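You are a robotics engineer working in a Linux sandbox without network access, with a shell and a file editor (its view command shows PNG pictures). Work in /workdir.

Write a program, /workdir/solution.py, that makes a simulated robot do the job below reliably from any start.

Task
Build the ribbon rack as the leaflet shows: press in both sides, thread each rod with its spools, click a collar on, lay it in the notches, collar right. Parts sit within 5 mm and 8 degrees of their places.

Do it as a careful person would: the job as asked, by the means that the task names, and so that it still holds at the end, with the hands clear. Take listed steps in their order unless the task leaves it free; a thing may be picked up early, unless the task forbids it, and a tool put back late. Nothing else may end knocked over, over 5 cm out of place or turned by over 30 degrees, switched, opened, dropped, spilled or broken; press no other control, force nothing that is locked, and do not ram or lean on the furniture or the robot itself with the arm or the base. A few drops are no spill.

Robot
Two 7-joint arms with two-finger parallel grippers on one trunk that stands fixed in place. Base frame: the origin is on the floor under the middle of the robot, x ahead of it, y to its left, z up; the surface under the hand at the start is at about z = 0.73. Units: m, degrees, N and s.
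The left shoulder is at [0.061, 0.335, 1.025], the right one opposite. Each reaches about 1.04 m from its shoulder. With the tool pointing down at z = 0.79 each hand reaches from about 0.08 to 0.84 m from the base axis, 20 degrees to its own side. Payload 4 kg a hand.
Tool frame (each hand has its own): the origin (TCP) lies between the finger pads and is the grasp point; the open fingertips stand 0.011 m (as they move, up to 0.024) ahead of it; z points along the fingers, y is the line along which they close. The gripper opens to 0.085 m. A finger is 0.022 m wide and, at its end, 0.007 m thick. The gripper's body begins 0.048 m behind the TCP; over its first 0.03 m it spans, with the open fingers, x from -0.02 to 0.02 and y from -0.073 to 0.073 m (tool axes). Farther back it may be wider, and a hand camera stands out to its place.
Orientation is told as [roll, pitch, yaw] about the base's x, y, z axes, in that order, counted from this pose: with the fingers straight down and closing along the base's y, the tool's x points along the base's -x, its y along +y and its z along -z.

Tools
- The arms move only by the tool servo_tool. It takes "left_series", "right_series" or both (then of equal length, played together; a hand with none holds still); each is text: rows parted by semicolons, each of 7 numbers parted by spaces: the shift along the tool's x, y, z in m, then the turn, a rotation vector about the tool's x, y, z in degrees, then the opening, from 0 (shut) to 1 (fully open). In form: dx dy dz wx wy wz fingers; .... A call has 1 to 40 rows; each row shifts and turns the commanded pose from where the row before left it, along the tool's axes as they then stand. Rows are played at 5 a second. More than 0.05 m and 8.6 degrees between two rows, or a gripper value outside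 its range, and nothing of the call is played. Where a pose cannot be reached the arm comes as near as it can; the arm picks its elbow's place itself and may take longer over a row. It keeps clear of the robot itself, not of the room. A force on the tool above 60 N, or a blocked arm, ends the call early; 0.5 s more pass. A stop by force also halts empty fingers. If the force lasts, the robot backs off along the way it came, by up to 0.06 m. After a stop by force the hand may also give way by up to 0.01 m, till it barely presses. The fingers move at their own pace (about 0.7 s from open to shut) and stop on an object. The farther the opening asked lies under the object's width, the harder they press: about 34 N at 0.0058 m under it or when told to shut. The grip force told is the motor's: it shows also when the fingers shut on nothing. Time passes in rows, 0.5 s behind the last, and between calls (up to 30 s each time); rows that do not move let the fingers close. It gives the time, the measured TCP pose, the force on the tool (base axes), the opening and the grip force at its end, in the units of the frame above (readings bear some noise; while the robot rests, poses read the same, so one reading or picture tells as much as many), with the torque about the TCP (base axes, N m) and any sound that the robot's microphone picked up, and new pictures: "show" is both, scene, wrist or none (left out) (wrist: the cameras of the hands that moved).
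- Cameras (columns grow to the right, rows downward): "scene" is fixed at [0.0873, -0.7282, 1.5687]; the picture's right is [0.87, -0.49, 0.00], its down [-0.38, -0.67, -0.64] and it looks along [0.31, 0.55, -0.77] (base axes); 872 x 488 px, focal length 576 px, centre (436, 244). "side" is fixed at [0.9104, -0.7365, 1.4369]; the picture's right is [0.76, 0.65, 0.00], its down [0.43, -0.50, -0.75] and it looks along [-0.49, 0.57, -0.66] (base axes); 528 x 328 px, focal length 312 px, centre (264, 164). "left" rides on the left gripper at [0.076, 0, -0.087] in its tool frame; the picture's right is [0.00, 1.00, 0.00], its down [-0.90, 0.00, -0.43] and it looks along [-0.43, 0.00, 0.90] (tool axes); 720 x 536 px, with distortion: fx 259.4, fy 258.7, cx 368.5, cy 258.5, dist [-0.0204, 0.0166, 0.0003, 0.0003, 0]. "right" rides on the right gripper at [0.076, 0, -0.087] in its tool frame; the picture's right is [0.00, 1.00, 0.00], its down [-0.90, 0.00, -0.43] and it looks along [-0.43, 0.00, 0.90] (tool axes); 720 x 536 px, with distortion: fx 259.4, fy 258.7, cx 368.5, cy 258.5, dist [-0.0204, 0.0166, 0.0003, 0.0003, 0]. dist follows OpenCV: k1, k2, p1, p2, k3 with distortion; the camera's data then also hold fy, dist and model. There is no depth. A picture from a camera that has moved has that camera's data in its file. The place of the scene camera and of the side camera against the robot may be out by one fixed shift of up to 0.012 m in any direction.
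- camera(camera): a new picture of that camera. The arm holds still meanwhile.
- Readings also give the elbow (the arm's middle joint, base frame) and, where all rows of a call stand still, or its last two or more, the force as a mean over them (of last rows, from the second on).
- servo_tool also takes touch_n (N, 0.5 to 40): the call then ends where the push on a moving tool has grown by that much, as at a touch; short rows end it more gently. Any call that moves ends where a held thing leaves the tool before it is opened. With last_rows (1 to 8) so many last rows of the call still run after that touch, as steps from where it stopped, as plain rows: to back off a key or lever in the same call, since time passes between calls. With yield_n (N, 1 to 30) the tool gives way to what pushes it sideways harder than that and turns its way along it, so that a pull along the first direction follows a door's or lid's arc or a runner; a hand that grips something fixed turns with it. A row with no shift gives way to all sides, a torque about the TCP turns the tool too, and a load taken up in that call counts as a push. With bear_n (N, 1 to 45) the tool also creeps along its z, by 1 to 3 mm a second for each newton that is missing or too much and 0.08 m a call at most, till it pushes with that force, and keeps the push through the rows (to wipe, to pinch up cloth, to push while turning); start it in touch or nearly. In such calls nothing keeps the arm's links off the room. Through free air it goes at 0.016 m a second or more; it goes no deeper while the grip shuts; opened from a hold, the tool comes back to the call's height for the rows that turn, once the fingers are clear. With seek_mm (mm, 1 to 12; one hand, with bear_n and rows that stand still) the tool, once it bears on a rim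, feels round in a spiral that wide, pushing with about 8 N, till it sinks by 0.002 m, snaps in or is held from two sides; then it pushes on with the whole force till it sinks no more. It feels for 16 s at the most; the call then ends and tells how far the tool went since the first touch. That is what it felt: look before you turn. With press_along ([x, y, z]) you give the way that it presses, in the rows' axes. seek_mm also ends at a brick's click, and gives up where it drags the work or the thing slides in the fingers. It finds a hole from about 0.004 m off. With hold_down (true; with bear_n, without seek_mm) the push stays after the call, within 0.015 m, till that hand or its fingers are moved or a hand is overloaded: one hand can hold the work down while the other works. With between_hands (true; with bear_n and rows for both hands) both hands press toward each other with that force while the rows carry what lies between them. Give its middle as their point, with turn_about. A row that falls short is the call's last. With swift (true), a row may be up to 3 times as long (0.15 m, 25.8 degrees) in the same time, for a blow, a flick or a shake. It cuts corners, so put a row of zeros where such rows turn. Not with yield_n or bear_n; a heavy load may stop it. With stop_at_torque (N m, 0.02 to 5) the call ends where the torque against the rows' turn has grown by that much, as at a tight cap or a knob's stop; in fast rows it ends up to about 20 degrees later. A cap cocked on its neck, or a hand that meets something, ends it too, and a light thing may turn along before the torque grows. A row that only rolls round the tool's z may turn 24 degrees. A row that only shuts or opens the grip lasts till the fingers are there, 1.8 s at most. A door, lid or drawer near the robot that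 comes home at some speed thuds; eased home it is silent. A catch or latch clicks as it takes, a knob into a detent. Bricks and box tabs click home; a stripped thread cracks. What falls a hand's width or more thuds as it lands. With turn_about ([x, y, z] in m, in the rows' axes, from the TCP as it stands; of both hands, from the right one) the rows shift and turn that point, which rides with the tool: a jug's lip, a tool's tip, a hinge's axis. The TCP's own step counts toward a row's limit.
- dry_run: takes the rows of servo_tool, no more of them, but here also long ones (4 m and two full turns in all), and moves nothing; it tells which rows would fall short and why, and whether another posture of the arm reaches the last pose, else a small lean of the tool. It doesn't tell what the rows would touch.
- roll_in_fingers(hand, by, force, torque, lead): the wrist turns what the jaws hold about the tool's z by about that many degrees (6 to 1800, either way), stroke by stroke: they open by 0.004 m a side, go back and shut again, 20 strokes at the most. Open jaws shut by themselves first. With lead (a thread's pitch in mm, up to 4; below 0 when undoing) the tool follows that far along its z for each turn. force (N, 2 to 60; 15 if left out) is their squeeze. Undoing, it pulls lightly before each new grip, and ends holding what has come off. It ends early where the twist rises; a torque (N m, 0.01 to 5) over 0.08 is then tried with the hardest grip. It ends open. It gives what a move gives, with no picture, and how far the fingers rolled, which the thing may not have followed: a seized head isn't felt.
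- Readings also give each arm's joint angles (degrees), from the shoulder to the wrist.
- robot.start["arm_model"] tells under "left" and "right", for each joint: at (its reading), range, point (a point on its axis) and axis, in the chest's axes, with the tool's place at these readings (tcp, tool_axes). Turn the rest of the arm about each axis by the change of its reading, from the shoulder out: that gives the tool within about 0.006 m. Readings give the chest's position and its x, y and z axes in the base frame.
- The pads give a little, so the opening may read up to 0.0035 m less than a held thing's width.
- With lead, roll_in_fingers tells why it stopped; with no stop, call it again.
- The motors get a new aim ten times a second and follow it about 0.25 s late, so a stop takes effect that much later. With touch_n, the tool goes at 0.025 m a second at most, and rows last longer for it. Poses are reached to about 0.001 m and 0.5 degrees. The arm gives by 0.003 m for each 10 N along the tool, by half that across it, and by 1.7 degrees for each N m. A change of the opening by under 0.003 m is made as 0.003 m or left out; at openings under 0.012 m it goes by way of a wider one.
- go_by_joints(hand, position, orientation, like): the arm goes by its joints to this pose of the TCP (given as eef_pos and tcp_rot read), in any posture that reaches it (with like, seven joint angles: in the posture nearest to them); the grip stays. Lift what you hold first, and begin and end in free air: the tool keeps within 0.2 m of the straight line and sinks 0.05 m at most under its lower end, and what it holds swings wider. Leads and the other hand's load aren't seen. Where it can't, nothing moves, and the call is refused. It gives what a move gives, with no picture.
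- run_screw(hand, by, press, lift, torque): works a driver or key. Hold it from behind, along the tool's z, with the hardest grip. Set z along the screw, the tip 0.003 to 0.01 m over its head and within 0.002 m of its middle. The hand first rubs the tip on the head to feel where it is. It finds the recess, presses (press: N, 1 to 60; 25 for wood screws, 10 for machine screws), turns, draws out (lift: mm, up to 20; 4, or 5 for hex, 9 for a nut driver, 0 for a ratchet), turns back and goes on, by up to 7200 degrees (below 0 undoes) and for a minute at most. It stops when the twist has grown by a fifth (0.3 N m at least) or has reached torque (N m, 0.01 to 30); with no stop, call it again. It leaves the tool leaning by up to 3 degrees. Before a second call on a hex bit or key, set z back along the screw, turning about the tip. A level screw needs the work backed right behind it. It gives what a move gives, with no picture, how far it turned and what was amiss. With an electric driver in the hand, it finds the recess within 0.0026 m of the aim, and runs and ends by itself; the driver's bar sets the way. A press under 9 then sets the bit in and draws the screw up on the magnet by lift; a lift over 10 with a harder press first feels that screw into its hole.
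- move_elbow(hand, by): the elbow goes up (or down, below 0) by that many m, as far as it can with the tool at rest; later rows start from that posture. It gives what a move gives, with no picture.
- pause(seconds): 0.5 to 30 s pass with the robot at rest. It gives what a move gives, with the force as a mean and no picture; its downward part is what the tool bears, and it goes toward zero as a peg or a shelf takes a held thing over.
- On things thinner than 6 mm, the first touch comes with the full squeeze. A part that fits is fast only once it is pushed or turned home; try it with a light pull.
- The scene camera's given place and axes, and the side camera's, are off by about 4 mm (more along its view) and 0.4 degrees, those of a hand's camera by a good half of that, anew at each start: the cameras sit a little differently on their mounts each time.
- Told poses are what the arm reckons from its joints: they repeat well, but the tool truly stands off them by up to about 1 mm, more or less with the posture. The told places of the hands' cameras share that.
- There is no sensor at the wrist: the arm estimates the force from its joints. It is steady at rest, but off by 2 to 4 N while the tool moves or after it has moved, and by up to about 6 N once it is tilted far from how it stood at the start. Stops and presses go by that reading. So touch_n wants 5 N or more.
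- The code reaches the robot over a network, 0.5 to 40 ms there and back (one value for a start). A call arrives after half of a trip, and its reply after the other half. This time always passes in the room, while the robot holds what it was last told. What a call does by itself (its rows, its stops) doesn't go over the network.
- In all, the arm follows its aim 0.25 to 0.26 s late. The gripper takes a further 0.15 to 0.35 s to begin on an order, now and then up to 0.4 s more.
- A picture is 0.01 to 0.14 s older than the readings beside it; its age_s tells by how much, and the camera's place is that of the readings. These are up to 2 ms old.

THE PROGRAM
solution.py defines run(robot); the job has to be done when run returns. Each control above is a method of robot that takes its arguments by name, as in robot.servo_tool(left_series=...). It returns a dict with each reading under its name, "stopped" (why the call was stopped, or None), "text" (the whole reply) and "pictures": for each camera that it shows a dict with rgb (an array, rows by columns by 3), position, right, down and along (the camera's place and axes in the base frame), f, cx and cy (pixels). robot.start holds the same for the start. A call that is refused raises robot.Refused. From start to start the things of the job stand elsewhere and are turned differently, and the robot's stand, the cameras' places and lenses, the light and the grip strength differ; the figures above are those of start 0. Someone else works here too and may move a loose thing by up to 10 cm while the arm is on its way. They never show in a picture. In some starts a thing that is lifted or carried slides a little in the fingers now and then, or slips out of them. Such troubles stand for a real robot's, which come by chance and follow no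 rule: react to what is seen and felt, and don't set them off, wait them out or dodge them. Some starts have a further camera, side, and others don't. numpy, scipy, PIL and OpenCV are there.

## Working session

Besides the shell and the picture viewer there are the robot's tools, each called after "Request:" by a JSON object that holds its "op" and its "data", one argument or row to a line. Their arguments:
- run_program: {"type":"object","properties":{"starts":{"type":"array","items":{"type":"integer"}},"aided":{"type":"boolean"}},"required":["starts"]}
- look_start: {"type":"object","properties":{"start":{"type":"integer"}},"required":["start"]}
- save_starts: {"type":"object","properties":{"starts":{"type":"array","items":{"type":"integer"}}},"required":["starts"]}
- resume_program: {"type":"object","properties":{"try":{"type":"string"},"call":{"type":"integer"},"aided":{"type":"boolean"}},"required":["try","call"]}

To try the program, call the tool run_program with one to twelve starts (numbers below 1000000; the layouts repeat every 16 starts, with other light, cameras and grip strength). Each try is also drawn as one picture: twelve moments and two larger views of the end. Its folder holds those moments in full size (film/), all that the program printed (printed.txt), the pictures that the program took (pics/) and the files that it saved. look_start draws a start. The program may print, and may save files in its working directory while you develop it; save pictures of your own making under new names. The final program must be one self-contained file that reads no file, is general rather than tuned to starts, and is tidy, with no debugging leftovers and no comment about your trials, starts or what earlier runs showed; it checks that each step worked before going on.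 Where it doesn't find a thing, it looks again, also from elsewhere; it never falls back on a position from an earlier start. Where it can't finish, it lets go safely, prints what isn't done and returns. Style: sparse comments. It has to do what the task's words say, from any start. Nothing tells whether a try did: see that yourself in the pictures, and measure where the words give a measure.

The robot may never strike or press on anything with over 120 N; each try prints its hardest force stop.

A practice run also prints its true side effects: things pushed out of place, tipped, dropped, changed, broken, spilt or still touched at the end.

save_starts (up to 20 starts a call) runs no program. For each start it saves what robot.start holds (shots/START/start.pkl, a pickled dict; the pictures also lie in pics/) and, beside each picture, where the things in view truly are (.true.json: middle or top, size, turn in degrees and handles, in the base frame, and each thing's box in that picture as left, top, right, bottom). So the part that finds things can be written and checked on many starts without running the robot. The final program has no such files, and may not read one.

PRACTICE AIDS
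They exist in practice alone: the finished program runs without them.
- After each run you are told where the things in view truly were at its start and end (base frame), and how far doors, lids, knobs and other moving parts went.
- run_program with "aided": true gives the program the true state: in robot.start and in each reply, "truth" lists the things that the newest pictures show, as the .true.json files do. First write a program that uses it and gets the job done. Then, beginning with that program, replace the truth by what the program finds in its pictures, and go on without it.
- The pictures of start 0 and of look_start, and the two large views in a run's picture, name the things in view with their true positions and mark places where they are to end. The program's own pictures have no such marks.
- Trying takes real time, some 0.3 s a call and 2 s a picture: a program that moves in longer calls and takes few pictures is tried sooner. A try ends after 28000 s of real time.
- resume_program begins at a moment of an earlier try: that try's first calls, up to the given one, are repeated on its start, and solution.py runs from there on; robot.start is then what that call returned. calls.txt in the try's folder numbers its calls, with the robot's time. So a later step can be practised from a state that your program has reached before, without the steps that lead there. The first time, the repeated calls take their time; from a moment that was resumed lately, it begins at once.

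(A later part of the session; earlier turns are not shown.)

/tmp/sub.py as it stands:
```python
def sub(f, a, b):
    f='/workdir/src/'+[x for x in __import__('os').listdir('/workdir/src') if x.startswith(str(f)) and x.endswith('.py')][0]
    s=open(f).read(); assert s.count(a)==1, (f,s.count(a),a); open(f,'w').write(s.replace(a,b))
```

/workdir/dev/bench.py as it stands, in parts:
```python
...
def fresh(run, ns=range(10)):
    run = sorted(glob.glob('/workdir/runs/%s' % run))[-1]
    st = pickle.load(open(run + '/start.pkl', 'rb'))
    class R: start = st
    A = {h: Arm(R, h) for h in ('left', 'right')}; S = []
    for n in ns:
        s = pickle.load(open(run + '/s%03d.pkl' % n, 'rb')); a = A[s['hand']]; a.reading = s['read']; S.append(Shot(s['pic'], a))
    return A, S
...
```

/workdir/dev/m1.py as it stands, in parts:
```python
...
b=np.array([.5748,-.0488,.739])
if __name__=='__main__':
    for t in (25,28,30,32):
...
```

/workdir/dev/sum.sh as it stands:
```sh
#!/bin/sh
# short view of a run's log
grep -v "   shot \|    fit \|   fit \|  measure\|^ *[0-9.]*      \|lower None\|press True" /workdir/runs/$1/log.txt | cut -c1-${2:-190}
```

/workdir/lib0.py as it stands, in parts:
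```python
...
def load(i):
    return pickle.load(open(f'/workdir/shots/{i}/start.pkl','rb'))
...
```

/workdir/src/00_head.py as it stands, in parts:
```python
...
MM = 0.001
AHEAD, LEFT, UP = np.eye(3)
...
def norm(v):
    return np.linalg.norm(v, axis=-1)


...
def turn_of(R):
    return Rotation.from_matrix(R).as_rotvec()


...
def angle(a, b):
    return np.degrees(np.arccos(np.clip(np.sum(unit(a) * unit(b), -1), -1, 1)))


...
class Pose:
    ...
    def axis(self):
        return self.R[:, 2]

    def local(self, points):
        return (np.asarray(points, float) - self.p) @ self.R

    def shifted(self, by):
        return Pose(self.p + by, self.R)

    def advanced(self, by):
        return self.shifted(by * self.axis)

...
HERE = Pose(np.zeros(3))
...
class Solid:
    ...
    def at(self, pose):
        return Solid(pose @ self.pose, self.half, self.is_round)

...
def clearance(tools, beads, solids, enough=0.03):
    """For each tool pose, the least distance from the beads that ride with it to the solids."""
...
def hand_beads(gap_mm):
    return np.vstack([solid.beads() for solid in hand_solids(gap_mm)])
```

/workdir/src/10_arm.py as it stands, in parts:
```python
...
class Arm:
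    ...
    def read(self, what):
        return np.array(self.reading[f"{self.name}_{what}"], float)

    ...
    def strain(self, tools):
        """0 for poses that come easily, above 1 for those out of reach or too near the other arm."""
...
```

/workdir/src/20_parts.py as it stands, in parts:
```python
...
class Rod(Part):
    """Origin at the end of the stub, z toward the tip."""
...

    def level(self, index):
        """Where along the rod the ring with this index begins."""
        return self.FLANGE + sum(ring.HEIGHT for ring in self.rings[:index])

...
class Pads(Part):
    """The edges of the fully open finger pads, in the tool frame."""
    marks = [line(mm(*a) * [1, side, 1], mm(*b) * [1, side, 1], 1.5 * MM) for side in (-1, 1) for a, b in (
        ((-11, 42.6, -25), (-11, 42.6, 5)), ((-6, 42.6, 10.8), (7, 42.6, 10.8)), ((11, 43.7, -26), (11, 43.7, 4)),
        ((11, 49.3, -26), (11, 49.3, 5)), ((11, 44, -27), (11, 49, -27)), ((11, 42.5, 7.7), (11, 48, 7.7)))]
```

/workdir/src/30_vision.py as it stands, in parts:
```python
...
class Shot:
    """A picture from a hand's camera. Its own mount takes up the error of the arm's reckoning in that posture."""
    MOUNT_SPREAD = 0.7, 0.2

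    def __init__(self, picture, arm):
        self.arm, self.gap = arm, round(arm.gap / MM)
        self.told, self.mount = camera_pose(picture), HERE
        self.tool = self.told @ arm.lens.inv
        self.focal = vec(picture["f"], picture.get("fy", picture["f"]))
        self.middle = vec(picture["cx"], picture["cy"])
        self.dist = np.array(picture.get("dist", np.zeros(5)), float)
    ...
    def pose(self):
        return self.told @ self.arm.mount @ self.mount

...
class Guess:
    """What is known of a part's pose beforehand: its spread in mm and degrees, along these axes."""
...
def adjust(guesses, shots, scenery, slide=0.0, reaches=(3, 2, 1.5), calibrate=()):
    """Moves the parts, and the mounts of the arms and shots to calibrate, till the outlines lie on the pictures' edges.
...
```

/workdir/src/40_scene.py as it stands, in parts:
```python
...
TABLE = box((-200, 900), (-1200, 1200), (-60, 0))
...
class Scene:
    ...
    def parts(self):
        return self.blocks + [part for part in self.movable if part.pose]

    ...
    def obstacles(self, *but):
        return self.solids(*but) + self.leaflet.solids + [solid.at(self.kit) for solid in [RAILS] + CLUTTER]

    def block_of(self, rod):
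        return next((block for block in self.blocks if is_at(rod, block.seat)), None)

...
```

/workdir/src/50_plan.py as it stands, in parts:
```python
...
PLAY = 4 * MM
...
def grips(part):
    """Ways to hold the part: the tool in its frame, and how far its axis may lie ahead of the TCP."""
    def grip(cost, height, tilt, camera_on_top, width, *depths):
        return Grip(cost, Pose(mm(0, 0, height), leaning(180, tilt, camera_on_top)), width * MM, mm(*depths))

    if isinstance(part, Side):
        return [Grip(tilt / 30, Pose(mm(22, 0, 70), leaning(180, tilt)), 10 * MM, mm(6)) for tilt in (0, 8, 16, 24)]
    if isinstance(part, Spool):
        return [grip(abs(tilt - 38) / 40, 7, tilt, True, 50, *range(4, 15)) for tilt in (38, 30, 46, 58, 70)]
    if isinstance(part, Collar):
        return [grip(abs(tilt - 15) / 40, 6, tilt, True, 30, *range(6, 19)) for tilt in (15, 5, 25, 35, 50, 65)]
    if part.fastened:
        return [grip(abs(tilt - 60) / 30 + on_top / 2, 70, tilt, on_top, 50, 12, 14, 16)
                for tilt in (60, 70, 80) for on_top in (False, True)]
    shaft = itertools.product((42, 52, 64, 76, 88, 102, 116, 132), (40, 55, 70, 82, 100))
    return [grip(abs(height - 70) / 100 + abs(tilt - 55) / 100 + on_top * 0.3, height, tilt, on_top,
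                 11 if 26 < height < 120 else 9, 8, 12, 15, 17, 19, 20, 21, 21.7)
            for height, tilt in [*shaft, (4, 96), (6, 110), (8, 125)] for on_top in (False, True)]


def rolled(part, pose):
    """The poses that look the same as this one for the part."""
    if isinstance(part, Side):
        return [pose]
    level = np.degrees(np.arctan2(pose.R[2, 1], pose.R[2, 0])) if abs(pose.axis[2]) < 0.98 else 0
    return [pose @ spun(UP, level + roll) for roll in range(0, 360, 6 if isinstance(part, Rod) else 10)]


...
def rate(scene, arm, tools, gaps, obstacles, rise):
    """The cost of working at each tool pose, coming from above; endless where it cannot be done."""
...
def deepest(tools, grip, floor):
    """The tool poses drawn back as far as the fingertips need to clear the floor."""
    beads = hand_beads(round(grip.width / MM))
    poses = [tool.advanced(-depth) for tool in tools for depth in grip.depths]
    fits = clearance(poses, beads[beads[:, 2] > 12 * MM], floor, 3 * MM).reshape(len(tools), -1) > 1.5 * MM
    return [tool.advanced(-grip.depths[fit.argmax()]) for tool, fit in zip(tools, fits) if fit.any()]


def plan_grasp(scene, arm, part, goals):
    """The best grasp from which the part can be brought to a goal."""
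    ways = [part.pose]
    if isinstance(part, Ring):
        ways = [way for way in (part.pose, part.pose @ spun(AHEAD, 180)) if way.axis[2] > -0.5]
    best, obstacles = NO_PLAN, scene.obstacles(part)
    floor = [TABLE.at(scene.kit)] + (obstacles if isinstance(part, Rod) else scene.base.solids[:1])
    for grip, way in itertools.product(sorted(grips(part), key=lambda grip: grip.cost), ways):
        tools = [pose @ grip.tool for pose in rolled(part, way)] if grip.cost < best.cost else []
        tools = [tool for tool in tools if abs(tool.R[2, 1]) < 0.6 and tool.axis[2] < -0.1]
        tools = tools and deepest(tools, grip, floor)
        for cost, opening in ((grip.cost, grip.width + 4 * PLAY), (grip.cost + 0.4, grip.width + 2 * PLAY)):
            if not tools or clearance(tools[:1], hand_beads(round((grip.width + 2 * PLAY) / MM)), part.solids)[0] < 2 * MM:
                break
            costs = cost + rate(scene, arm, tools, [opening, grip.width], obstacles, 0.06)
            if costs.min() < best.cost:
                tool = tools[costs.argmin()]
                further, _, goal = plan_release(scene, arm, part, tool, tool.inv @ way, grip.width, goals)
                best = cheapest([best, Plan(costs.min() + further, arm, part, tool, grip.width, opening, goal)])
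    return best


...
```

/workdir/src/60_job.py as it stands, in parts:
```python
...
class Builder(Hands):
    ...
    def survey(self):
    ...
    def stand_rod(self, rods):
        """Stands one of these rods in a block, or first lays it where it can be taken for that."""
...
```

```bash
cd /workdir && export OMP_NUM_THREADS=1 OPENBLAS_NUM_THREADS=1 && sed -i 's/MOUNT_SPREAD = 0.7, 0.2/MOUNT_SPREAD = 0.05, 0.2/' src/30_vision.py && 
python3 /tmp/s.py 016_start4{3,4,5,6} & python3 /tmp/s.py 015_start3{4,5,8} 015_start40 > /tmp/o2; wait; cat /tmp/o2
```

```text
016_start43 28s  | spools [-2.  -0.4 -1.9] max 4.9 min sup 71 | rods 2.2/76 2.5/71 2.0/74 | sides 68 63 red spool tilt 20 sup 71
016_start44 24s  | spools [ 0.3 -0.1 -1.4] max 2.2 min sup 77 | rods 0.8/71 1.0/72 1.1/78 | sides 72 70
016_start45 31s  | spools [-0.2  0.6 -2.1] max 2.8 min sup 80 | rods 1.8/74 2.1/78 2.1/77 | sides 75 73 pink spool tilt 17 sup 80
016_start46 23s  | spools [ 0.4 -0.5 -0.8] max 2.0 min sup 74 | rods 0.8/75 1.2/73 0.4/70 | sides 67 65
015_start34 27s  | spools [ 0.1  0.4 -1.5] max 2.7 min sup 71 | rods 1.1/77 1.4/72 1.4/71 | sides 68 69
015_start35 27s  | spools [ 0.3  0.4 -1.4] max 2.6 min sup 76 | rods 0.8/68 1.0/74 1.3/80 | sides 73 73
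015_start38 30s  | spools [-0.1 -0.2 -1.5] max 2.8 min sup 76 | rods 2.0/74 1.4/75 1.2/74 | sides 73 74
015_start40 26s  | spools [ 0.2  0.5 -1.6] max 2.2 min sup 82 | rods 1.1/71 0.3/75 1.1/71 | sides 70 70
```

```bash
cd /workdir && export OMP_NUM_THREADS=1 OPENBLAS_NUM_THREADS=1 && sed -i 's/MOUNT_SPREAD = 0.05, 0.2/MOUNT_SPREAD = 0.7, 0.2/' src/30_vision.py && cat > /tmp/c7.py <<'E'
exec(open('/workdir/dev/bench.py').read())
import json
out=[]
for name in sys.argv[1:]:
    n=int(name.split('start')[1])%16
    T=json.load(open('/workdir/shots/%d/pics/000_scene.true.json'%n)); T=T if isinstance(T,list) else T['things']
    A,S=fresh(name); arms=list(A.values()); W,m=pickle.load(open('/tmp/H_%s.pkl'%name,'rb'))
    for a,x in zip(arms,m): a.mount=x
    C=np.array([t['centre'] for t in T]); parts=[]
    for p in W.rings:
        c=C[norm(C-p.centre).argmin()]
        if isinstance(p,Spool) and norm(c-p.centre)<.004 and p.pose.axis[2]>.99: p.pose=Pose(c); parts.append(p)
    b=np.round(W.base.pose.p/.025)*.025; b[2]=.757; W.base.pose=Pose(b); parts.append(W.base)
    for k in range(2): adjust([Guess(p,0.05,0.01) for p in parts],S,W.parts,0,(4,3,2,1.5),arms+S)
    for a,x in zip(arms,m):
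        s=[s for s in S if s.arm is a][1]; s.mount=HERE
        p=Pads(s.tool); r=adjust([Guess(p,3,0.3)],[s],[],3*MM)
        out.append(np.r_[s.tool.local(p.pose.p)*1e3,np.degrees(turn_of(s.tool.R.T@p.pose.R)),(a.mount.p-x.p)*1e3]); print(name,a.name[0],out[-1])
print(np.mean(out,0),np.std(out,0))
E
python3 /tmp/c7.py 016_start4{3,4,5,6,7} 016_start54 012_start{0,1,4} & python3 /tmp/c7.py 015_start3{4,5,8} 015_start4{0,1,2} 012_start{5,7,20} > /tmp/o2; wait; cat /tmp/o2
```

```text
016_start43 l [ 0.46  1.07 -1.21  0.04 -0.09 -0.08  0.05 -0.12 -1.11]
016_start43 r [ 0.66  0.38 -0.64  0.01 -0.1   0.    0.23 -0.3  -0.67]
016_start44 l [ 0.1   0.7  -0.54  0.05 -0.08 -0.01  0.28  0.08 -0.64]
016_start44 r [ 0.3   0.17 -1.06 -0.04 -0.05 -0.01  0.07 -0.01 -1.01]
016_start45 l [ 0.21 -0.27 -0.57 -0.04 -0.1   0.1  -0.2   0.78 -0.51]
016_start45 r [ 0.25  0.71 -0.94  0.05 -0.12  0.01  0.19  0.52 -1.03]
016_start46 l [ 0.85  0.44 -0.45 -0.04 -0.07  0.02  0.38 -0.12 -0.88]
016_start46 r [ 0.84  0.12 -0.9  -0.   -0.08 -0.01  0.45 -0.12 -1.04]
016_start47 l [ 0.87 -0.2  -0.82  0.04 -0.08 -0.03 -0.25 -0.17 -1.15]
016_start47 r [ 0.84 -0.21 -0.91  0.04 -0.07 -0.05 -0.29 -0.36 -1.16]
016_start54 l [ 2.19  0.42  0.71  0.01 -0.11  0.04  0.39 -1.93 -0.38]
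016_start54 r [-0.09  0.49 -0.44  0.04 -0.08  0.02  0.31  0.43 -0.36]
012_start0 l [ 0.56 -1.03 -0.38  0.01 -0.06  0.05 -0.63 -0.24 -0.57]
012_start0 r [ 1.03 -0.02 -0.34 -0.04 -0.04  0.02  0.3  -0.83 -0.73]
012_start1 l [ 0.63 -0.26 -0.71  0.01 -0.12  0.   -0.48 -0.18 -0.91]
012_start1 r [-0.35  0.36 -0.97  0.03 -0.1   0.01  0.28  0.76 -0.8 ]
012_start4 l [ 0.97  0.82 -0.78 -0.   -0.05  0.03  0.65 -0.53 -1.05]
012_start4 r [-0.65  0.41 -0.47 -0.03 -0.13  0.08  0.45  0.93 -0.24]
[ 0.54  0.23 -0.63  0.01 -0.08  0.01  0.12 -0.08 -0.79] [0.61 0.49 0.41 0.03 0.03 0.04 0.34 0.65 0.28]
015_start34 l [ 0.13 -0.35 -0.33  0.05 -0.06 -0.02 -1.18  0.18 -0.35]
015_start34 r [ 0.27  0.88 -0.72  0.02 -0.12 -0.01  0.18  0.15 -0.89]
015_start35 l [-0.41 -0.61 -0.17  0.07 -0.12 -0.02 -1.1   0.57 -0.05]
015_start35 r [ 0.15  0.57 -0.51 -0.02 -0.08  0.01  0.06  0.27 -0.57]
015_start38 l [ 1.03 -1.11 -0.32  0.04 -0.08 -0.03 -0.86 -0.35 -0.81]
015_start38 r [ 0.68  0.27 -0.66  0.01 -0.09  0.03  0.26 -0.06 -0.7 ]
015_start40 l [ 1.02  1.09 -0.2   0.01 -0.09 -0.03  0.3  -0.87 -0.42]
015_start40 r [-0.42  0.53 -0.95 -0.05 -0.12  0.05  0.24  0.78 -0.66]
015_start41 l [ 0.25 -0.27 -0.75  0.02 -0.06  0.05 -0.4   0.28 -0.78]
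015_start41 r [-0.11  0.34 -0.83  0.   -0.07 -0.05  0.17  0.57 -0.78]
015_start42 l [ 0.08 -0.2  -0.35  0.04 -0.08 -0.02 -0.43  0.4  -0.45]
015_start42 r [ 0.13  1.03 -0.99  0.02 -0.06 -0.05  0.67  0.44 -0.94]
012_start5 l [ 1.86 -0.48  0.65  0.   -0.09  0.02 -0.26 -1.56 -0.31]
012_start5 r [ 0.77  0.59 -0.29 -0.04 -0.03  0.04  0.63 -0.46 -0.69]
012_start7 l [-0.05  0.74 -0.44  0.03 -0.1  -0.04  0.6   0.37 -0.41]
012_start7 r [ 0.08  0.29 -0.79  0.   -0.08  0.01  0.32  0.34 -0.75]
012_start20 l [ 1.15 -1.18 -0.21  0.02 -0.07  0.04 -0.85 -0.58 -0.71]
012_start20 r [ 1.21  0.8  -0.5  -0.05 -0.09  0.03  0.96 -0.83 -0.95]
[ 0.43  0.16 -0.46  0.01 -0.08  0.   -0.04 -0.02 -0.62] [0.6  0.68 0.37 0.03 0.02 0.03 0.62 0.61 0.24]
```

```bash
cd /workdir && export OMP_NUM_THREADS=1 OPENBLAS_NUM_THREADS=1 && python3 - <<'E'
exec(open('/tmp/sub.py').read())
sub(20,'''        ((-11, 42.6, -25), (-11, 42.6, 5)), ((-6, 42.6, 10.8), (7, 42.6, 10.8)), ((11, 43.7, -26), (11, 43.7, 4)),
        ((11, 49.3, -26), (11, 49.3, 5)), ((11, 44, -27), (11, 49, -27)), ((11, 42.5, 7.7), (11, 48, 7.7)))]
''','''        ((-10.5, 42.6, -25), (-10.5, 42.6, 5)), ((-6, 42.6, 10.2), (7, 42.6, 10.2)),
        ((11.5, 43.7, -26), (11.5, 43.7, 4)), ((11.5, 49.3, -26), (11.5, 49.3, 5)),
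        ((11.5, 44, -27.6), (11.5, 49, -27.6)), ((11.5, 42.5, 7.1), (11.5, 48, 7.1)))]
''')
E
sed -n '12,110p' runs/016_start46/log.txt | cut -c1-230 | grep -v "  shot [0-9]* .*XXX"
```

```text
  75.0   search missing | rods (array([-73.4, 124.4,  14.7]), array([16. , 12.9, 39.4])) (array([ -6.2, 134.8,   3.6]), array([ -5.8, 136. , 148.6])) (array([ 71. , 102.4,  13.4]), array([-70.3, 115.8,  43.1]))
  75.0 STAND_ROD 2
  75.0   TAKE rod [-28.7  68.7  26.9] 1.75 right az308 tilt10 cam+0.2 in part [-10.2   9.7 107.1] open 27
 113.7   shot 10 right bias [ 0.7  0.2 -0.4] j [  4.  39. -28.  97. -10.  50. -95.]
 113.7   fit rod 84/105 moved [ 0.8  0.5 -0.6] tilt 80.4
 129.2   shot 11 right bias [ 0.3  0.6 -0.3] j [ -0.  50.  -4. 116.  70.  72.  15.]
 129.2   fit block 74/44 moved [ 1.2 -0.8  0.3] tilt 0.0
 129.2   measure az286 tilt70 cam-0.9 hold [ 1.5  0.1 -1.5] [ 0.1 -2.5 -0.1] gap 10.8 supports 28/105 24/99 28/106 32/92 31/65 29/91 74/44
 133.2      right [-100.4  121.7  135.8] F [-0.5 -2.8 -1.4] gap 10.8 
 134.9      right [-99.9 121.3 129.6] F [-0.6 -0.9 -0.1] gap 10.8 stopped in row 6 (right hand): the force on the tool changed by as much as was asked; the commanded pose now lies on the row's line, as far along as the tool got
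 136.1      right [-99.9 121.2 136.2] F [ 0.7 -1.4 -4. ] gap 10.8 
 137.2      right [-99.  120.9 136.1] F [ 0.4  0.2 -3.4] gap 10.8 
 138.9      right [-99.2 121.5 129.6] F [-0.8 -1.  -1.3] gap 10.8 stopped in row 6 (right hand): the force on the tool changed by as much as was asked; the commanded pose now lies on the row's line, as far along as the tool got
 140.1      right [-99.3 121.6 136.4] F [-1.2 -1.9 -3.4] gap 10.8 
 141.2      right [-100.2  122.4  136.2] F [-0.2 -0.8 -3.6] gap 10.8 
 142.9      right [-99.3 122.4 129.5] F [-0.4 -1.  -0.9] gap 10.8 stopped in row 6 (right hand): the force on the tool changed by as much as was asked; the commanded pose now lies on the row's line, as far along as the tool got
 144.0      right [-99.1 122.1 136.4] F [-0.4 -2.3 -3.1] gap 10.8 
 145.1      right [-100.5  122.8  136.2] F [-0.7 -1.  -4.1] gap 10.8 
 146.7      right [-100.9  122.1  129.6] F [-1.6 -1.8 -1.1] gap 10.8 stopped in row 6 (right hand): the force on the tool changed by as much as was asked; the commanded pose now lies on the row's line, as far along as the tool got
 147.8      right [-101.1  122.   136.5] F [-1.  -0.5 -1.8] gap 10.8 
 148.9      right [-101.4  121.2  136.4] F [-0.7 -1.1 -0.8] gap 10.8 
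 150.7      right [-102.   121.5  129.5] F [ 1.  -1.6  0.4] gap 10.8 stopped in row 6 (right hand): the force on the tool changed by as much as was asked; the commanded pose now lies on the row's line, as far along as the tool got
 151.8      right [-101.6  121.6  136.4] F [ 0.  -0.4 -3.7] gap 10.8 
 152.9      right [-100.5  119.5  136.3] F [ 0.4 -0.1 -2.4] gap 10.8 
 154.6      right [-100.   120.8  129.6] F [-1.3 -1.5 -1.4] gap 10.8 stopped in row 6 (right hand): the force on the tool changed by as much as was asked; the commanded pose now lies on the row's line, as far along as the tool got
 155.7      right [-100.7  120.4  136.7] F [ 0.1  0.  -1.4] gap 10.8 
 156.8      right [-99.5 119.9 135.5] F [ 1.8 -2.1 -3.1] gap 10.8 
 158.5      right [-99.7 120.  129.6] F [ 0.1 -2.3 -0.3] gap 10.8 stopped in row 6 (right hand): the force on the tool changed by as much as was asked; the commanded pose now lies on the row's line, as far along as the tool got
 159.7      right [-99.6 120.3 136.4] F [-0.4 -0.6 -3.7] gap 10.8 
 160.8      right [-97.9 121.6 136.4] F [ 0.3 -0.8 -1.9] gap 10.8 
 162.5      right [-97.2 121.1 129.6] F [-0.2 -1.7 -0.8] gap 10.8 stopped in row 6 (right hand): the force on the tool changed by as much as was asked; the commanded pose now lies on the row's line, as far along as the tool got
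 163.6      right [-97.2 121.4 136.4] F [ 0.9 -1.4 -3. ] gap 10.8 
 164.7      right [-98.3 121.8 136.7] F [ 0.2 -0.5 -2.3] gap 10.8 
 166.4      right [-98.6 123.  129.7] F [-0.6  0.6 -1. ] gap 10.8 stopped in row 6 (right hand): the force on the tool changed by as much as was asked; the commanded pose now lies on the row's line, as far along as the tool got
 167.5      right [-98.7 122.8 136.8] F [ 0.  -2.5 -3.9] gap 10.8 
 168.6      right [-99.5 123.2 135.7] F [ 0.8 -0.2 -3.2] gap 10.8 
 170.3      right [-98.9 124.2 129.6] F [-0.3 -0.8 -1.6] gap 10.8 stopped in row 6 (right hand): the force on the tool changed by as much as was asked; the commanded pose now lies on the row's line, as far along as the tool got
 171.4      right [-98.8 124.  136.7] F [ 0.3 -2.5 -1.5] gap 10.8 
 172.5      right [-101.6  124.   135.7] F [ 1.4 -0.2 -0.1] gap 10.8 
 174.6      right [-100.5  123.8  125.5] F [-0.1 -3.4 -3.1] gap 10.8 
 176.3      right [-100.5  124.1  112.8] F [ 0.2 -1.5 -1.6] gap 10.8 
 176.3   lower None
 179.6   shot 12 right bias [ 0.4  0.5 -0.3] j [  0.  46.  -5. 117.  70.  70.  19.]
 179.6   fit rod 73/99 moved [ 0.   0.3 -0.1] tilt 0.0
 179.6 STAND_ROD 1
 179.6   TAKE rod [  0.3 109.1  28. ] 1.24 right az274 tilt18 cam-0.1 in part [  7.6  -2.3 133.1] open 25
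 187.1   shot 13 right bias [ 0.   0.3 -0.5] j [ 24.  30.  -3. 112.  28.  34.  12.]
 187.1   fit rod 44/125 moved [0. 0. 0.] tilt 78.4
 187.1 TROUBLE stand_rod the rod is not where it should be
 187.1 LOOK_AGAIN
 190.9   shot 14 right bias [ 0.3  0.6 -0.4] j [25. 41. 38. 74.  6. 85. 79.]
 193.9   shot 15 right bias [ 0.5  0.6 -0.5] j [ 56.  13.  65. 114.   5.  57. 142.]
 205.6   shot 16 right bias [ 0.6  0.4 -0.7] j [  57.   13.   -9.  110.  -36.   51. -151.]
 216.4   shot 17 right bias [ 0.3  0.4 -0.6] j [ 44.  40.  54.  77.  52.  92. 107.]
 227.7   shot 18 left bias [ 0.2 -1.1  0. ] j [-29.  20. -33. 102.  36.  58. 131.]
 237.5   shot 19 left bias [ 0.2 -2.  -0.2] j [ -46.   24.   32.   93.  -11.   66. -117.]
 240.0   shot 20 left bias [ 0.  -1.4  0.2] j [ -25.   29.   28.   87.  -45.   79. -118.]
 246.9   shot 21 left bias [-0.3 -1.  -0.1] j [-10.  46. -14.  54. -10.  91.  69.]
 246.9   review 90/893 65/489 67/544 73/658 71/685 34/743 81/471 89/417 84/417 87/621 76/406 83/448 90/564 85/223 82/591 77/316 85/489 76/247 71/289 76/349 78/306 lost rod
 246.9   search rod (array([ -5.9, 108.8,  14.3]), array([-1. ,  0.2, -0.1]))
 246.9 STAND_ROD 1
 246.9   TAKE rod [ -5.9 108.8  14.3] 1.65 left az222 tilt22 cam+0.2 in part [ 17.6  -9.  118.8] open 19
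 259.1   shot 22 left bias [-0.8 -1.4 -0.4] j [-70.  46.  19.  86.  10.  53. -51.]
 259.1   fit rod 83/126 moved [-1.2 -1.1 -1. ] tilt 95.9
 268.8 TROUBLE stand_rod the rod was missed
 268.8 LOOK_AGAIN
 276.6   shot 23 left bias [ 0.3 -1.4  0.2] j [-44.  25. -29.  97.  43.  69. 133.]
 286.6   shot 24 left bias [-0.3 -1.6  0.2] j [ -51.   31.   40.   90.  -17.   68. -113.]
 288.8   shot 25 left bias [ 0.1 -1.5  0.4] j [ -36.   31.   32.   86.  -44.   74. -110.]
 293.9   shot 26 left bias [-0.7 -1.4  0. ] j [-30.  42.   6.  51. -11.  96.   3.]
 302.4   shot 27 right bias [ 0.5 -0.1 -0.3] j [  -8.   32.    5.   76.   -4.   82. -115.]
 312.7   shot 28 right bias [ 0.8 -0.3 -0.5] j [ 49.  39. 116. 118.  45.  91. 130.]
 312.7   dry: right hand would fall short: row 10 (row 10: the arm would meet the robot's body; short by 0.007 m and 5.0 degrees; another posture of the arm reaches the last pose) of 10
 312.7   dry: right hand would fall short: row 8 (row 8: the arm would meet the robot's body; short by 0.019 m and 9.0 degrees; another posture of the arm reaches the last pose) of 10
 312.7   dry: right hand would fall short: row 3, 4, 5, 6, 7, 8, 9, 10, 11 (row 3: the arm would meet the robot's body; short by 0.03 m and 5.0 degrees; another posture of the arm reaches the last pose) of 11
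 314.4   SWING right [ 52.  36. 122. 107.  41. 100. 135.] [  64.   12.    0.   94.  -28.   67. -149.]
 331.1   shot 29 right bias [ 0.5  0.6 -0.4] j [  65.   16.    1.  106.  -33.   53. -140.]
 341.3   shot 30 right bias [ 0.4  0.4 -0.4] j [51. 37. 57. 77. 48. 90. 98.]
 341.3   review 90/946 66/521 67/488 68/650 68/794 63/838 80/468 84/484 79/479 87/681 76/426 80/445 90/520 84/225 83/697 76/426 88/433 85/220 66/270 80/219 75/321 lost
 341.3   search
 341.3 STAND_ROD 1
 341.3   TAKE rod [ -4.8 111.5  12.9] 2.78 left az282 tilt12 cam+0.1 in part [ 16.8 -12.1 128.4] open 25
 360.1   shot 31 left bias [-0.1 -0.8 -0.5] j [-38.  51. -24.  75.  25.  71. 121.]
 360.1   fit rod 76/110 moved [ 0.9 -0.  -1. ] tilt 94.1
 376.9   shot 32 left bias [-0.7 -1.8 -0.1] j [-25.  53.  26.  77. -24.  53. -24.]
 376.9   measure az212 tilt2 cam+0.0 hold [0.5 0.1 0.5] [-0.   0.2  0. ] gap 8.8 supports 43/23 26/16 31/31 21/28 14/32 55/49 7/33
 379.5      left [163.9 378.5  31.8] F [1.1 2.9 1.2] gap 8.8 
 381.2      left [164.5 378.4  28.9] F [-0.3  2.2  6. ] gap 8.8 
 382.3      left [164.6 378.2  28.4] F [-0.6  2.6  8.1] gap 8.8 
 382.3   lower None
 385.8   shot 33 left bias [-0.6 -1.7  0. ] j [-25.  51.  27.  76. -22.  57. -25.]
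 385.8   fit rod 30/86 moved [0. 0. 0.] tilt 95.8
 385.8 TROUBLE stand_rod the rod is not where it should be
 385.8 LOOK_AGAIN
 392.5   shot 34 left bias [-0.1 -1.3 -0.2] j [-18.  23. -26.  92.  16.  60. 131.]
 401.9   shot 35 left bias [ 0.1 -1.6  0. ] j [ -46.   21.   37.   94.  -15.   67. -125.]
 404.2   shot 36 left bias [ 0.  -1.4 -0.1] j [ -24.   30.   32.   85.  -47.   84. -115.]
 409.7   shot 37 left bias [-0.6 -1.1 -0.4] j [-30.  43.   5.  49. -11.  91.   2.]
 416.7   shot 38 right bias [ 0.1  0.1 -0.2] j [ 14.  36.  25.  72.  -2.  88. -38.]
```

```bash
cd /workdir && export OMP_NUM_THREADS=1 OPENBLAS_NUM_THREADS=1 && dev/sum.sh 016_start54 | head -20; dev/sum.sh 015_start38 | head -20; cat > /tmp/g.py <<'E'
exec(open('/workdir/dev/bench.py').read())
def att(t):
    back=-t.axis; return "%d/%d%s"%(np.degrees(np.arctan2(back[1],back[0]))%360,angle(back,UP),'+' if t.R[2,0]>0 else '-')
def desc(p):
    if not p.arm: return 'NONE'
    return '%s %.1f %s h%d d%d t%d o%d'%(p.arm.name[0],p.cost,att(p.tool),p.part.pose.local(p.tool.p)[2]*1e3,1e3*norm(p.part.pose.local(p.tool.p)[:2]),angle(-p.tool.axis,p.part.pose.axis),p.opening*1e3)
class Done(Exception): pass
class B(Builder):
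    def __init__(s,A,W): s.arms,s.scene,s.active=A,W,A['left']; s.setbacks=0
    def take(s,p):
        print('   take',(W.kit.local(p.part.centre)*1e3).round() if p.arm else '',desc(p),end=' ')
        if not p.arm: raise Done
        s.p=p; return p.arm
    def put(s,arm,goals,*a):
        s.p.part.pose=goals()[s.p.goal][1]; print('->',(W.kit.local(s.p.part.centre)*1e3).round(),'%.0fs'%(time.time()-t0),flush=True)
def load(name):
    A,S=survey(int(name))[:2] if name.isdigit() else fresh(name,[])
    return A,pickle.load(open('/tmp/H_%s.pkl'%name,'rb'))[0]
if __name__=='__main__':
  for name in sys.argv[1:]:
    A,W=load(name)
    print('==',name,'%.3f %.3f'%tuple(W.kit.p[:2])); b=B(A,W)
    try:
        for k in range(6):
            loose=[r for r in W.rods if not W.block_of(r)]; t0=time.time()
            if loose: b.stand_rod(loose)
    except Done: print()
E
python3 /tmp/s.py 016_start4{3,4,5,6,7} 016_start54 012_start{0,1,4} 6 > /tmp/o1 & python3 /tmp/s.py 015_start3{4,5,8} 015_start4{0,1,2} 012_start{5,7,20} 14 > /tmp/o2; wait; cut -c1-120 /tmp/o1 /tmp/o2; python3 /tmp/g.py 016_start54 015_start38 6
```

```text
   0.0 SURVEY
  42.9   search missing | rods (array([102.8, 119.8,  22.6]), array([102.2, -25.2,  22. ])) (array([-94.1, 176. ,  18.9]), array([ 49.8, 186. ,   4.8])) (array([ -5. , 135.1,   4. ]), array(
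  42.9 STAND_ROD 2
  42.9   TAKE rod [-22.3 180.9  11.4] 1.82 left az45 tilt35 cam-0.4 in part [-17.3   4.4  48.5] open 19
  98.0 STAND_ROD 1
  98.0 TROUBLE stand_rod there is no room to take the next part
  98.0 LOOK_AGAIN
 138.0   review 87/940 75/681 73/610 69/808 65/578 65/614 86/409 77/436 79/402 86/607 75/517 82/566 84/593 85/252 85/611 78/343 90/565 86/307 88/291 89/162 74/146 lost
 138.0   search
 138.0 STAND_ROD 1
 138.0 TROUBLE stand_rod there is no room to take the next part
 138.0 LOOK_AGAIN
 173.9   review 89/888 66/619 63/599 66/759 60/683 69/718 79/371 75/420 78/403 78/595 73/336 74/409 81/517 85/340 73/608 80/273 79/579 84/287 66/311 73/310 73/251 lost
 173.9   search
 173.9 STAND_ROD 1
 173.9 TROUBLE stand_rod there is no room to take the next part
 173.9 LOOK_AGAIN
 211.1   review 91/993 68/717 65/624 58/802 60/700 66/707 73/420 79/437 79/433 82/624 77/444 78/501 84/609 86/330 74/613 78/447 81/478 83/286 77/393 75/392 72/299 lost
 211.1   search
 211.1 STAND_ROD 1
   0.0 SURVEY
  42.9   search missing | rods (array([101.7, 119. ,  23.4]), array([101.1, -26. ,  24.3])) (array([-94.9, 175. ,  20.6]), array([ 48.8, 185.2,   4.5])) (array([ -6. , 134.5,   4. ]), array(
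  42.9 STAND_ROD 2
  42.9   TAKE rod [-22.8 180.1  12.6] 1.94 left az59 tilt24 cam-0.2 in part [-16.6   2.9  54.4] open 27
  71.4   dry: left hand would fall short: row 4, 5 (row 4: joint 6 at its end (1 is at the shoulder); short by 0.005 m and 6.0 degrees; another posture of the arm reaches the last pose) of 1
  99.5 STAND_ROD 1
  99.5 TROUBLE stand_rod there is no room to take the next part
  99.5 LOOK_AGAIN
 139.1   review 91/1007 64/698 66/732 61/851 61/719 61/674 78/412 73/436 77/404 80/587 69/495 73/491 77/563 81/305 77/592 78/263 75/564 84/305 72/437 73/268 72/246 lost
 139.1   search
 139.1 STAND_ROD 1
 139.1   TAKE rod [101.   46.8  23.3] 3.66 right az217 tilt12 cam+0.1 in part [ -0.1  21.5 135. ] open 25
 153.1   dry: right hand would fall short: row 2, 3, 4, 5, 6, 7, 8, 9, 10, 11, 12 (row 2: joint 4 at its end (1 is at the shoulder); short by 0.005 m and 5.0 degrees; another posture of the 
 153.1   dry: right hand would fall short: row 3, 4, 5, 6, 7, 8, 9 (row 3: joint 4 at its end (1 is at the shoulder); short by 0.014 m and 12.0 degrees; another posture of the arm reaches th
 158.4 TROUBLE stand_rod the right arm fell short
 158.4 PUT_AWAY <<run_path>.Arm object at 0x7f8028b2fc50>
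 173.0 LOOK_AGAIN
 202.7   review 91/995 62/628 64/657 30/421 58/650 63/699 80/377 73/423 76/412 78/581 71/324 70/309 78/536 86/312 77/592 76/394 76/577 83/260 65/311 76/312 73/328 lost rod
 202.7   search rod (array([ -43.4, -399.1,   11. ]), array([-0.1, -1. , -0.1]))
 202.7 STAND_ROD 1
016_start43 25s  | spools [-1.  -0.  -1.2] max 2.5 min sup 72 | rods 1.3/77 1.3/72 1.4/74 | sides 70 66 red spool tilt 2
016_start44 20s  | spools [ 0.1  0.  -1.1] max 2.0 min sup 77 | rods 0.6/71 0.7/72 0.8/78 | sides 72 70
016_start45 25s  | spools [-0.4  0.7 -1.4] max 2.7 min sup 80 | rods 1.1/74 1.4/77 1.3/76 | sides 75 73 pink spool tilt 
016_start46 20s  | spools [ 0.3 -0.4 -0.4] max 1.4 min sup 74 | rods 0.8/75 1.1/74 0.4/71 | sides 66 65
016_start47 20s  | spools [ 0.8 -0.5 -0.6] max 1.9 min sup 72 | rods 1.1/78 1.4/72 0.9/69 | sides 68 67
016_start54 20s  | spools [ 0.   1.2 -0.7] max 2.4 min sup 78 | rods 1.4/79 1.9/71 1.1/77 | sides 77 72
012_start0 19s  | spools [-0.2 -0.2 -0.7] max 2.3 min sup 80 | rods 0.9/84 0.9/78 1.1/76 | sides 75 74
012_start1 20s  | spools [ 0.2  0.3 -1. ] max 2.1 min sup 79 | rods 0.8/74 0.9/78 0.9/77 | sides 71 68
012_start4 20s  | spools [ 0.1  0.5 -0.6] max 1.6 min sup 77 | rods 0.9/78 0.8/72 0.8/76 | sides 78 72
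6 23s  | spools [-0.1  0.3 -0.5] max 1.6 min sup 74 | rods 1.0/79 0.9/73 0.6/73 | sides 64 65
015_start34 20s  | spools [-0.3  0.2 -1. ] max 2.0 min sup 72 | rods 0.7/77 0.5/72 0.4/71 | sides 69 69
015_start35 20s  | spools [ 0.2  0.3 -1. ] max 2.1 min sup 75 | rods 0.3/68 0.5/74 0.8/81 | sides 73 72
015_start38 19s  | spools [-0.2  0.1 -0.8] max 2.2 min sup 77 | rods 1.5/74 1.2/75 0.6/74 | sides 73 74
015_start40 19s  | spools [-0.2  0.4 -1.2] max 2.0 min sup 82 | rods 0.8/70 0.4/75 0.8/72 | sides 70 70
015_start41 19s  | spools [ 0.3  0.5 -0.8] max 1.6 min sup 77 | rods 0.7/74 1.6/77 1.5/72 | sides 73 77
015_start42 20s  | spools [-0.3  0.2 -1.3] max 2.1 min sup 75 | rods 0.6/71 1.3/78 1.1/76 | sides 69 73
012_start5 20s  | spools [-0.2  0.8 -0.8] max 2.2 min sup 81 | rods 1.1/72 1.1/78 1.5/73 | sides 77 74
012_start7 20s  | spools [ 0.4  0.  -0.7] max 1.7 min sup 76 | rods 0.5/71 0.8/76 0.9/74 | sides 69 71
012_start20 19s  | spools [-0.4  0.  -1. ] max 2.3 min sup 74 | rods 1.1/77 1.0/66 1.0/74 | sides 69 67
14 22s  | spools [ 0.4 -0.  -1.1] max 2.2 min sup 80 | rods 0.3/77 0.6/74 0.8/76 | sides 75 74
== 016_start54 0.675 -0.049
   take [-23. 181.  11.] l 1.9 45/35- h48 d17 t69 o19 -> [-106.  135.   77.] 7s
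   take  NONE 
== 015_start38 0.674 -0.050
   take [-23. 180.  12.] l 1.9 45/35- h58 d17 t70 o19 -> [-106.  135.   77.] 7s
   take  NONE 
== 6 0.674 -0.050
   take [-23. 180.  12.] l 1.5 63/27- h54 d18 t82 o27 -> [-105.  135.   78.] 6s
   take  NONE 
```

```bash
cd /workdir && export OMP_NUM_THREADS=1 OPENBLAS_NUM_THREADS=1 && python3 - <<'E'
exec(open('/tmp/sub.py').read())
sub(50,'(40, 55, 70, 82, 100))','(40, 55, 70, 82, 100, 115, 130, 142))')
E
python3 /tmp/g.py 016_start54 015_start38 & python3 /tmp/g.py 6 016_start46 14 > /tmp/o2; wait; cat /tmp/o2
```

```text
== 016_start54 0.675 -0.049
   take [-23. 181.  11.] l 1.9 45/35- h48 d17 t69 o19 -> [-106.  135.   77.] 9s
   take  NONE 
== 015_start38 0.674 -0.050
   take [-23. 180.  12.] l 1.9 45/35- h58 d17 t70 o19 -> [-106.  135.   77.] 9s
   take  NONE 
== 6 0.674 -0.050
   take [-23. 180.  12.] l 1.5 63/27- h54 d18 t82 o27 -> [-105.  135.   78.] 9s
   take  NONE 
== 016_start46 0.475 -0.151
   take [-29.  69.  26.] r 1.8 308/9+ h93 d15 t69 o27 -> [-106.  135.   77.] 13s
   take [  0. 109.  27.] l 1.1 235/19+ h134 d7 t69 o25 -> [ 95. 135.  76.] 3s
== 14 0.475 -0.150
   take [-29.  69.  27.] r 1.8 308/9+ h82 d17 t70 o27 -> [-106.  135.   77.] 13s
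   take [ -0. 109.  27.] l 1.1 235/19+ h134 d7 t70 o25 -> [ 94. 135.  77.] 3s
```

```bash
cd /workdir && export OMP_NUM_THREADS=1 OPENBLAS_NUM_THREADS=1 && cat > /tmp/g2.py <<'E'
src=open('/tmp/g.py').read().split("if __name__")[0]; exec(src)
A,W=load(sys.argv[1])
rod=[r for r in W.rods if abs(W.kit.local(r.centre)[0]-.102)<.01][0]
other=[r for r in W.rods if r is not rod and not W.block_of(r)][0]; other.pose=W.blocks[0].seat
obst=W.obstacles(rod); floor=[TABLE.at(W.kit)]+obst
print(W.kit.local(rod.pose.p)*1e3,W.kit.local(rod.tip)*1e3)
for arm in A.values():
  for g in grips(rod):
    tools=[p@g.tool for p in rolled(rod,rod.pose)]
    tools=[t for t in tools if abs(t.R[2,1])<.6 and t.axis[2]<-.1]
    if not tools: continue
    t1=[t for t in tools if arm.strain([t.advanced(-.02)])[0]<.9]
    if not t1: continue
    t2=deepest(t1,g,floor)
    if not t2: continue
    own=clearance(t2[:1], hand_beads(round((g.width + 2 * PLAY) / MM)), rod.solids)[0]
    st=arm.strain(t2); st2=arm.strain([t.shifted(.06*UP) for t in t2])
    beads=np.vstack([hand_beads(round(x/MM)) for x in (g.width+2*PLAY,g.width)])
    room=clearance(t2,beads,obst,.014)
    c=rate(W,arm,t2,[g.width+2*PLAY,g.width],obst,.06)
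    i=np.lexsort((-room,c))[0]
    print(arm.name[0],'h%d t%d'%(g.tool.p[2]*1e3,angle(-g.tool.axis,UP)),att(t2[i]),'d%.0f'%(1e3*norm(rod.pose.local(t2[i].p)[:2])),'own %.1f strain %.2f %.2f room %.1f cost %.1f'%(own*1e3,st[i],st2[i],room[i]*1e3,c[i]))
E
python3 /tmp/g2.py 016_start54 | awk '$NF!="inf" || $11>-1' | head -70
```

```text
[102.   119.36  23.34] [101.59 -25.64  22.83]
l h8 t125 89/34- d7 own -4.9 strain 0.90 0.98 room -1.9 cost inf
l h8 t125 89/34+ d7 own -4.9 strain 0.90 0.98 room -1.9 cost inf
```

```bash
cd /workdir && export OMP_NUM_THREADS=1 OPENBLAS_NUM_THREADS=1 && python3 - <<'E'
exec(open('/tmp/sub.py').read())
sub(50,'''    shaft = itertools.product((42, 52, 64, 76, 88, 102, 116, 132), (40, 55, 70, 82, 100, 115, 130, 142))
    return [grip(abs(height - 70) / 100 + abs(tilt - 55) / 100 + on_top * 0.3, height, tilt, on_top,
                 11 if 26 < height < 120 else 9, 8, 12, 15, 17, 19, 20, 21, 21.7)
            for height, tilt in [*shaft, (4, 96), (6, 110), (8, 125)] for on_top in (False, True)]
''','''    shaft = itertools.product((42, 52, 64, 76, 88, 102, 116, 132), (40, 55, 70, 82, 100))
    flange = itertools.product([22], (55, 70, 85, 100, 115))
    return [grip(abs(height - 70) / 100 + abs(tilt - 55) / 100 + on_top * 0.3, height, tilt, on_top,
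                 2 * Rod.radius_at(height), 8, 12, 15, 17, 19, 20, 21, 21.7)
            for height, tilt in [*shaft, *flange, (4, 96), (6, 110), (8, 125)] for on_top in (False, True)]
''')
sub(20,'''    def level(self, index):''','''    @classmethod
    def radius_at(cls, height):
        return next(radius for radius, _, high in cls.SECTIONS if height < high + 3)

    def level(self, index):''')
sub(20,"for radius, _, high in cls.SECTIONS if height < high + 3)","for radius, _, high in cls.SECTIONS if height < high + 2)")
sub(50,'''            costs = cost + rate(scene, arm, tools, [opening, grip.width], obstacles, 0.06)
''','''            shallow = np.maximum(norm(np.array([tool.p for tool in tools]) - way @ grip.tool.p) - 16 * MM, 0)
            costs = cost + 80 * shallow + rate(scene, arm, tools, [opening, grip.width], obstacles, 0.06)
''')
E
python3 /tmp/g.py 016_start54 015_start38 6 016_start4{3,4,5,6,7} 14 > /tmp/o1 & python3 /tmp/g.py 012_start{0,1,5,7} 015_start3{4,5} 015_start4{0,1,2} > /tmp/o2; wait; cat /tmp/o1 /tmp/o2
```

```text
== 016_start54 0.675 -0.049
   take [-23. 181.  11.] l 2.1 45/35- h48 d17 t69 o19 -> [-106.  135.   77.] 9s
   take [102.  47.  23.] r 2.8 196/18+ h23 d11 t85 o50 -> [ -50. -400.   12.] 4s
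   take [ -50. -400.   12.] r 1.1 269/40+ h73 d13 t54 o27 -> [ 94. 136.  77.] 2s
== 015_start38 0.674 -0.050
   take [-23. 180.  12.] l 2.1 63/27- h44 d16 t82 o19 -> [-106.  135.   77.] 8s
   take [102.  47.  23.] r 2.9 230/26+ h26 d11 t70 o50 -> [ -50. -400.   12.] 4s
   take [ -50. -400.   12.] r 1.1 270/40+ h73 d13 t54 o27 -> [ 94. 135.  77.] 2s
== 6 0.674 -0.050
   take [-23. 180.  12.] l 1.7 63/27- h54 d18 t82 o27 -> [-105.  135.   78.] 5s
   take [102.  47.  23.] r 2.8 229/26+ h26 d11 t70 o50 -> [ -50. -400.   12.] 4s
   take [ -50. -400.   12.] r 1.1 270/40+ h73 d13 t54 o27 -> [ 94. 135.  77.] 2s
== 016_start43 0.574 -0.100
   take [ 61. 140.  72.] l 0.1 71/54- h68 d6 t54 o27 -> [ 95. 135.  76.] 0s
== 016_start44 0.625 -0.150
   take [ 90. 106.  13.] r 2.7 202/7+ h19 d11 t100 o50 -> [ 100. -340.   12.] 4s
   take [ 100. -340.   12.] r 1.8 179/4+ h61 d14 t100 o27 -> [ 100. -340.   12.] 5s
   take [ 100. -340.   12.] r 1.8 179/4+ h61 d14 t100 o27 -> [ 100. -340.   12.] 5s
   take [ 100. -340.   12.] r 1.8 179/4+ h61 d14 t100 o27 -> [ 100. -340.   12.] 5s
   take [ 100. -340.   12.] r 1.8 179/4+ h61 d14 t100 o27 -> [ 100. -340.   12.] 5s
   take [ 100. -340.   12.] r 1.8 179/4+ h61 d14 t100 o27 -> [ 100. -340.   12.] 5s
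== 016_start45 0.575 -0.099
   take [-64. 118.  72.] l 0.1 242/54- h68 d6 t54 o27 -> [-106.  135.   77.] 0s
== 016_start46 0.475 -0.151
   take [-29.  69.  26.] r 1.8 308/9+ h107 d14 t69 o27 -> [-106.  135.   77.] 11s
   take [  0. 109.  27.] l 1.1 235/19+ h134 d7 t69 o25 -> [ 95. 135.  76.] 3s
== 016_start47 0.576 -0.050
   take [-13. 182.  12.] l 1.3 29/28- h47 d14 t70 o27 -> [ -6. 136.  77.] 7s
   take [91. 88. 20.] r 2.0 275/18+ h117 d7 t82 o27 -> [-107.  135.   77.] 2s
== 14 0.475 -0.150
   take [-29.  69.  27.] r 1.8 308/9+ h107 d14 t70 o27 -> [-106.  135.   77.] 11s
   take [ -0. 109.  27.] l 1.1 235/19+ h134 d7 t70 o25 -> [ 94. 135.  77.] 3s
== 012_start0 0.525 -0.150
   take [-70. 132.  72.] l 0.1 91/55- h68 d6 t55 o27 -> [-106.  135.   77.] 5s
   take [ 34. 136.  62.] l 0.2 25/23- h80 d6 t54 o27 -> [ 94. 135.  77.] 1s
== 012_start1 0.476 -0.049
   take [-74. 130.  72.] l 0.1 81/54- h80 d6 t54 o27 -> [-107.  135.   77.] 9s
   take [162. 144.  57.] l 0.6 199/14- h56 d6 t54 o27 -> [ 94. 135.  76.] 3s
== 012_start5 0.575 -0.149
   take [ -5. 108.  12.] r 2.6 265/5- h3 d7 t96 o25 -> [ 100. -385.   12.] 5s
   take [ 100. -385.   12.] r 1.4 30/13+ h66 d14 t82 o27 -> [-106.  135.   77.] 2s
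== 012_start7 0.575 0.050
   take [-101.   98.   13.] r 1.3 181/13+ h118 d18 t81 o27 -> [ -6. 135.  77.] 2s
== 015_start34 0.525 0.050
   take [-104.  228.   26.] l 1.4 87/10+ h69 d14 t70 o27 -> [-106.  135.   77.] 11s
   take [ 86. 169.  12.] l 2.3 221/19- h16 d10 t115 o50 -> [ -35. -325.   12.] 5s
   take [ -35. -325.   12.] r 1.3 329/25- h69 d14 t70 o27 -> [ -6. 136.  76.] 2s
== 015_start35 0.475 -0.050
   take [-141.  115.   72.] l 0.1 46/55- h80 d6 t55 o27 -> [-106.  135.   76.] 5s
   take [ -5. 164.  12.] l 1.6 111/18+ h119 d21 t81 o27 -> [ 94. 135.  77.] 2s
== 015_start40 0.575 0.000
   take [-10. 102.  20.] l 2.4 106/21- h19 d14 t99 o50 -> [ 85. 380.  12.] 6s
   take [ 85. 380.  12.] l 0.7 240/40+ h73 d13 t54 o27 -> [-105.  135.   77.] 2s
== 015_start41 0.625 0.051
   take [ 10. 179.  13.] l 1.4 106/27+ h44 d16 t81 o27 -> [-106.  135.   77.] 7s
   take [-114.  239.   13.] l 2.6 61/26+ h69 d15 t70 o19 -> [ 94. 135.  77.] 2s
== 015_start42 0.525 -0.150
   take [-12. 109.  13.] l 2.1 285/11- h3 d7 t96 o25 -> [115. 350.  12.] 5s
   take [115. 350.  12.] l 0.7 209/25+ h69 d14 t70 o27 -> [ 94. 135.  76.] 2s
```

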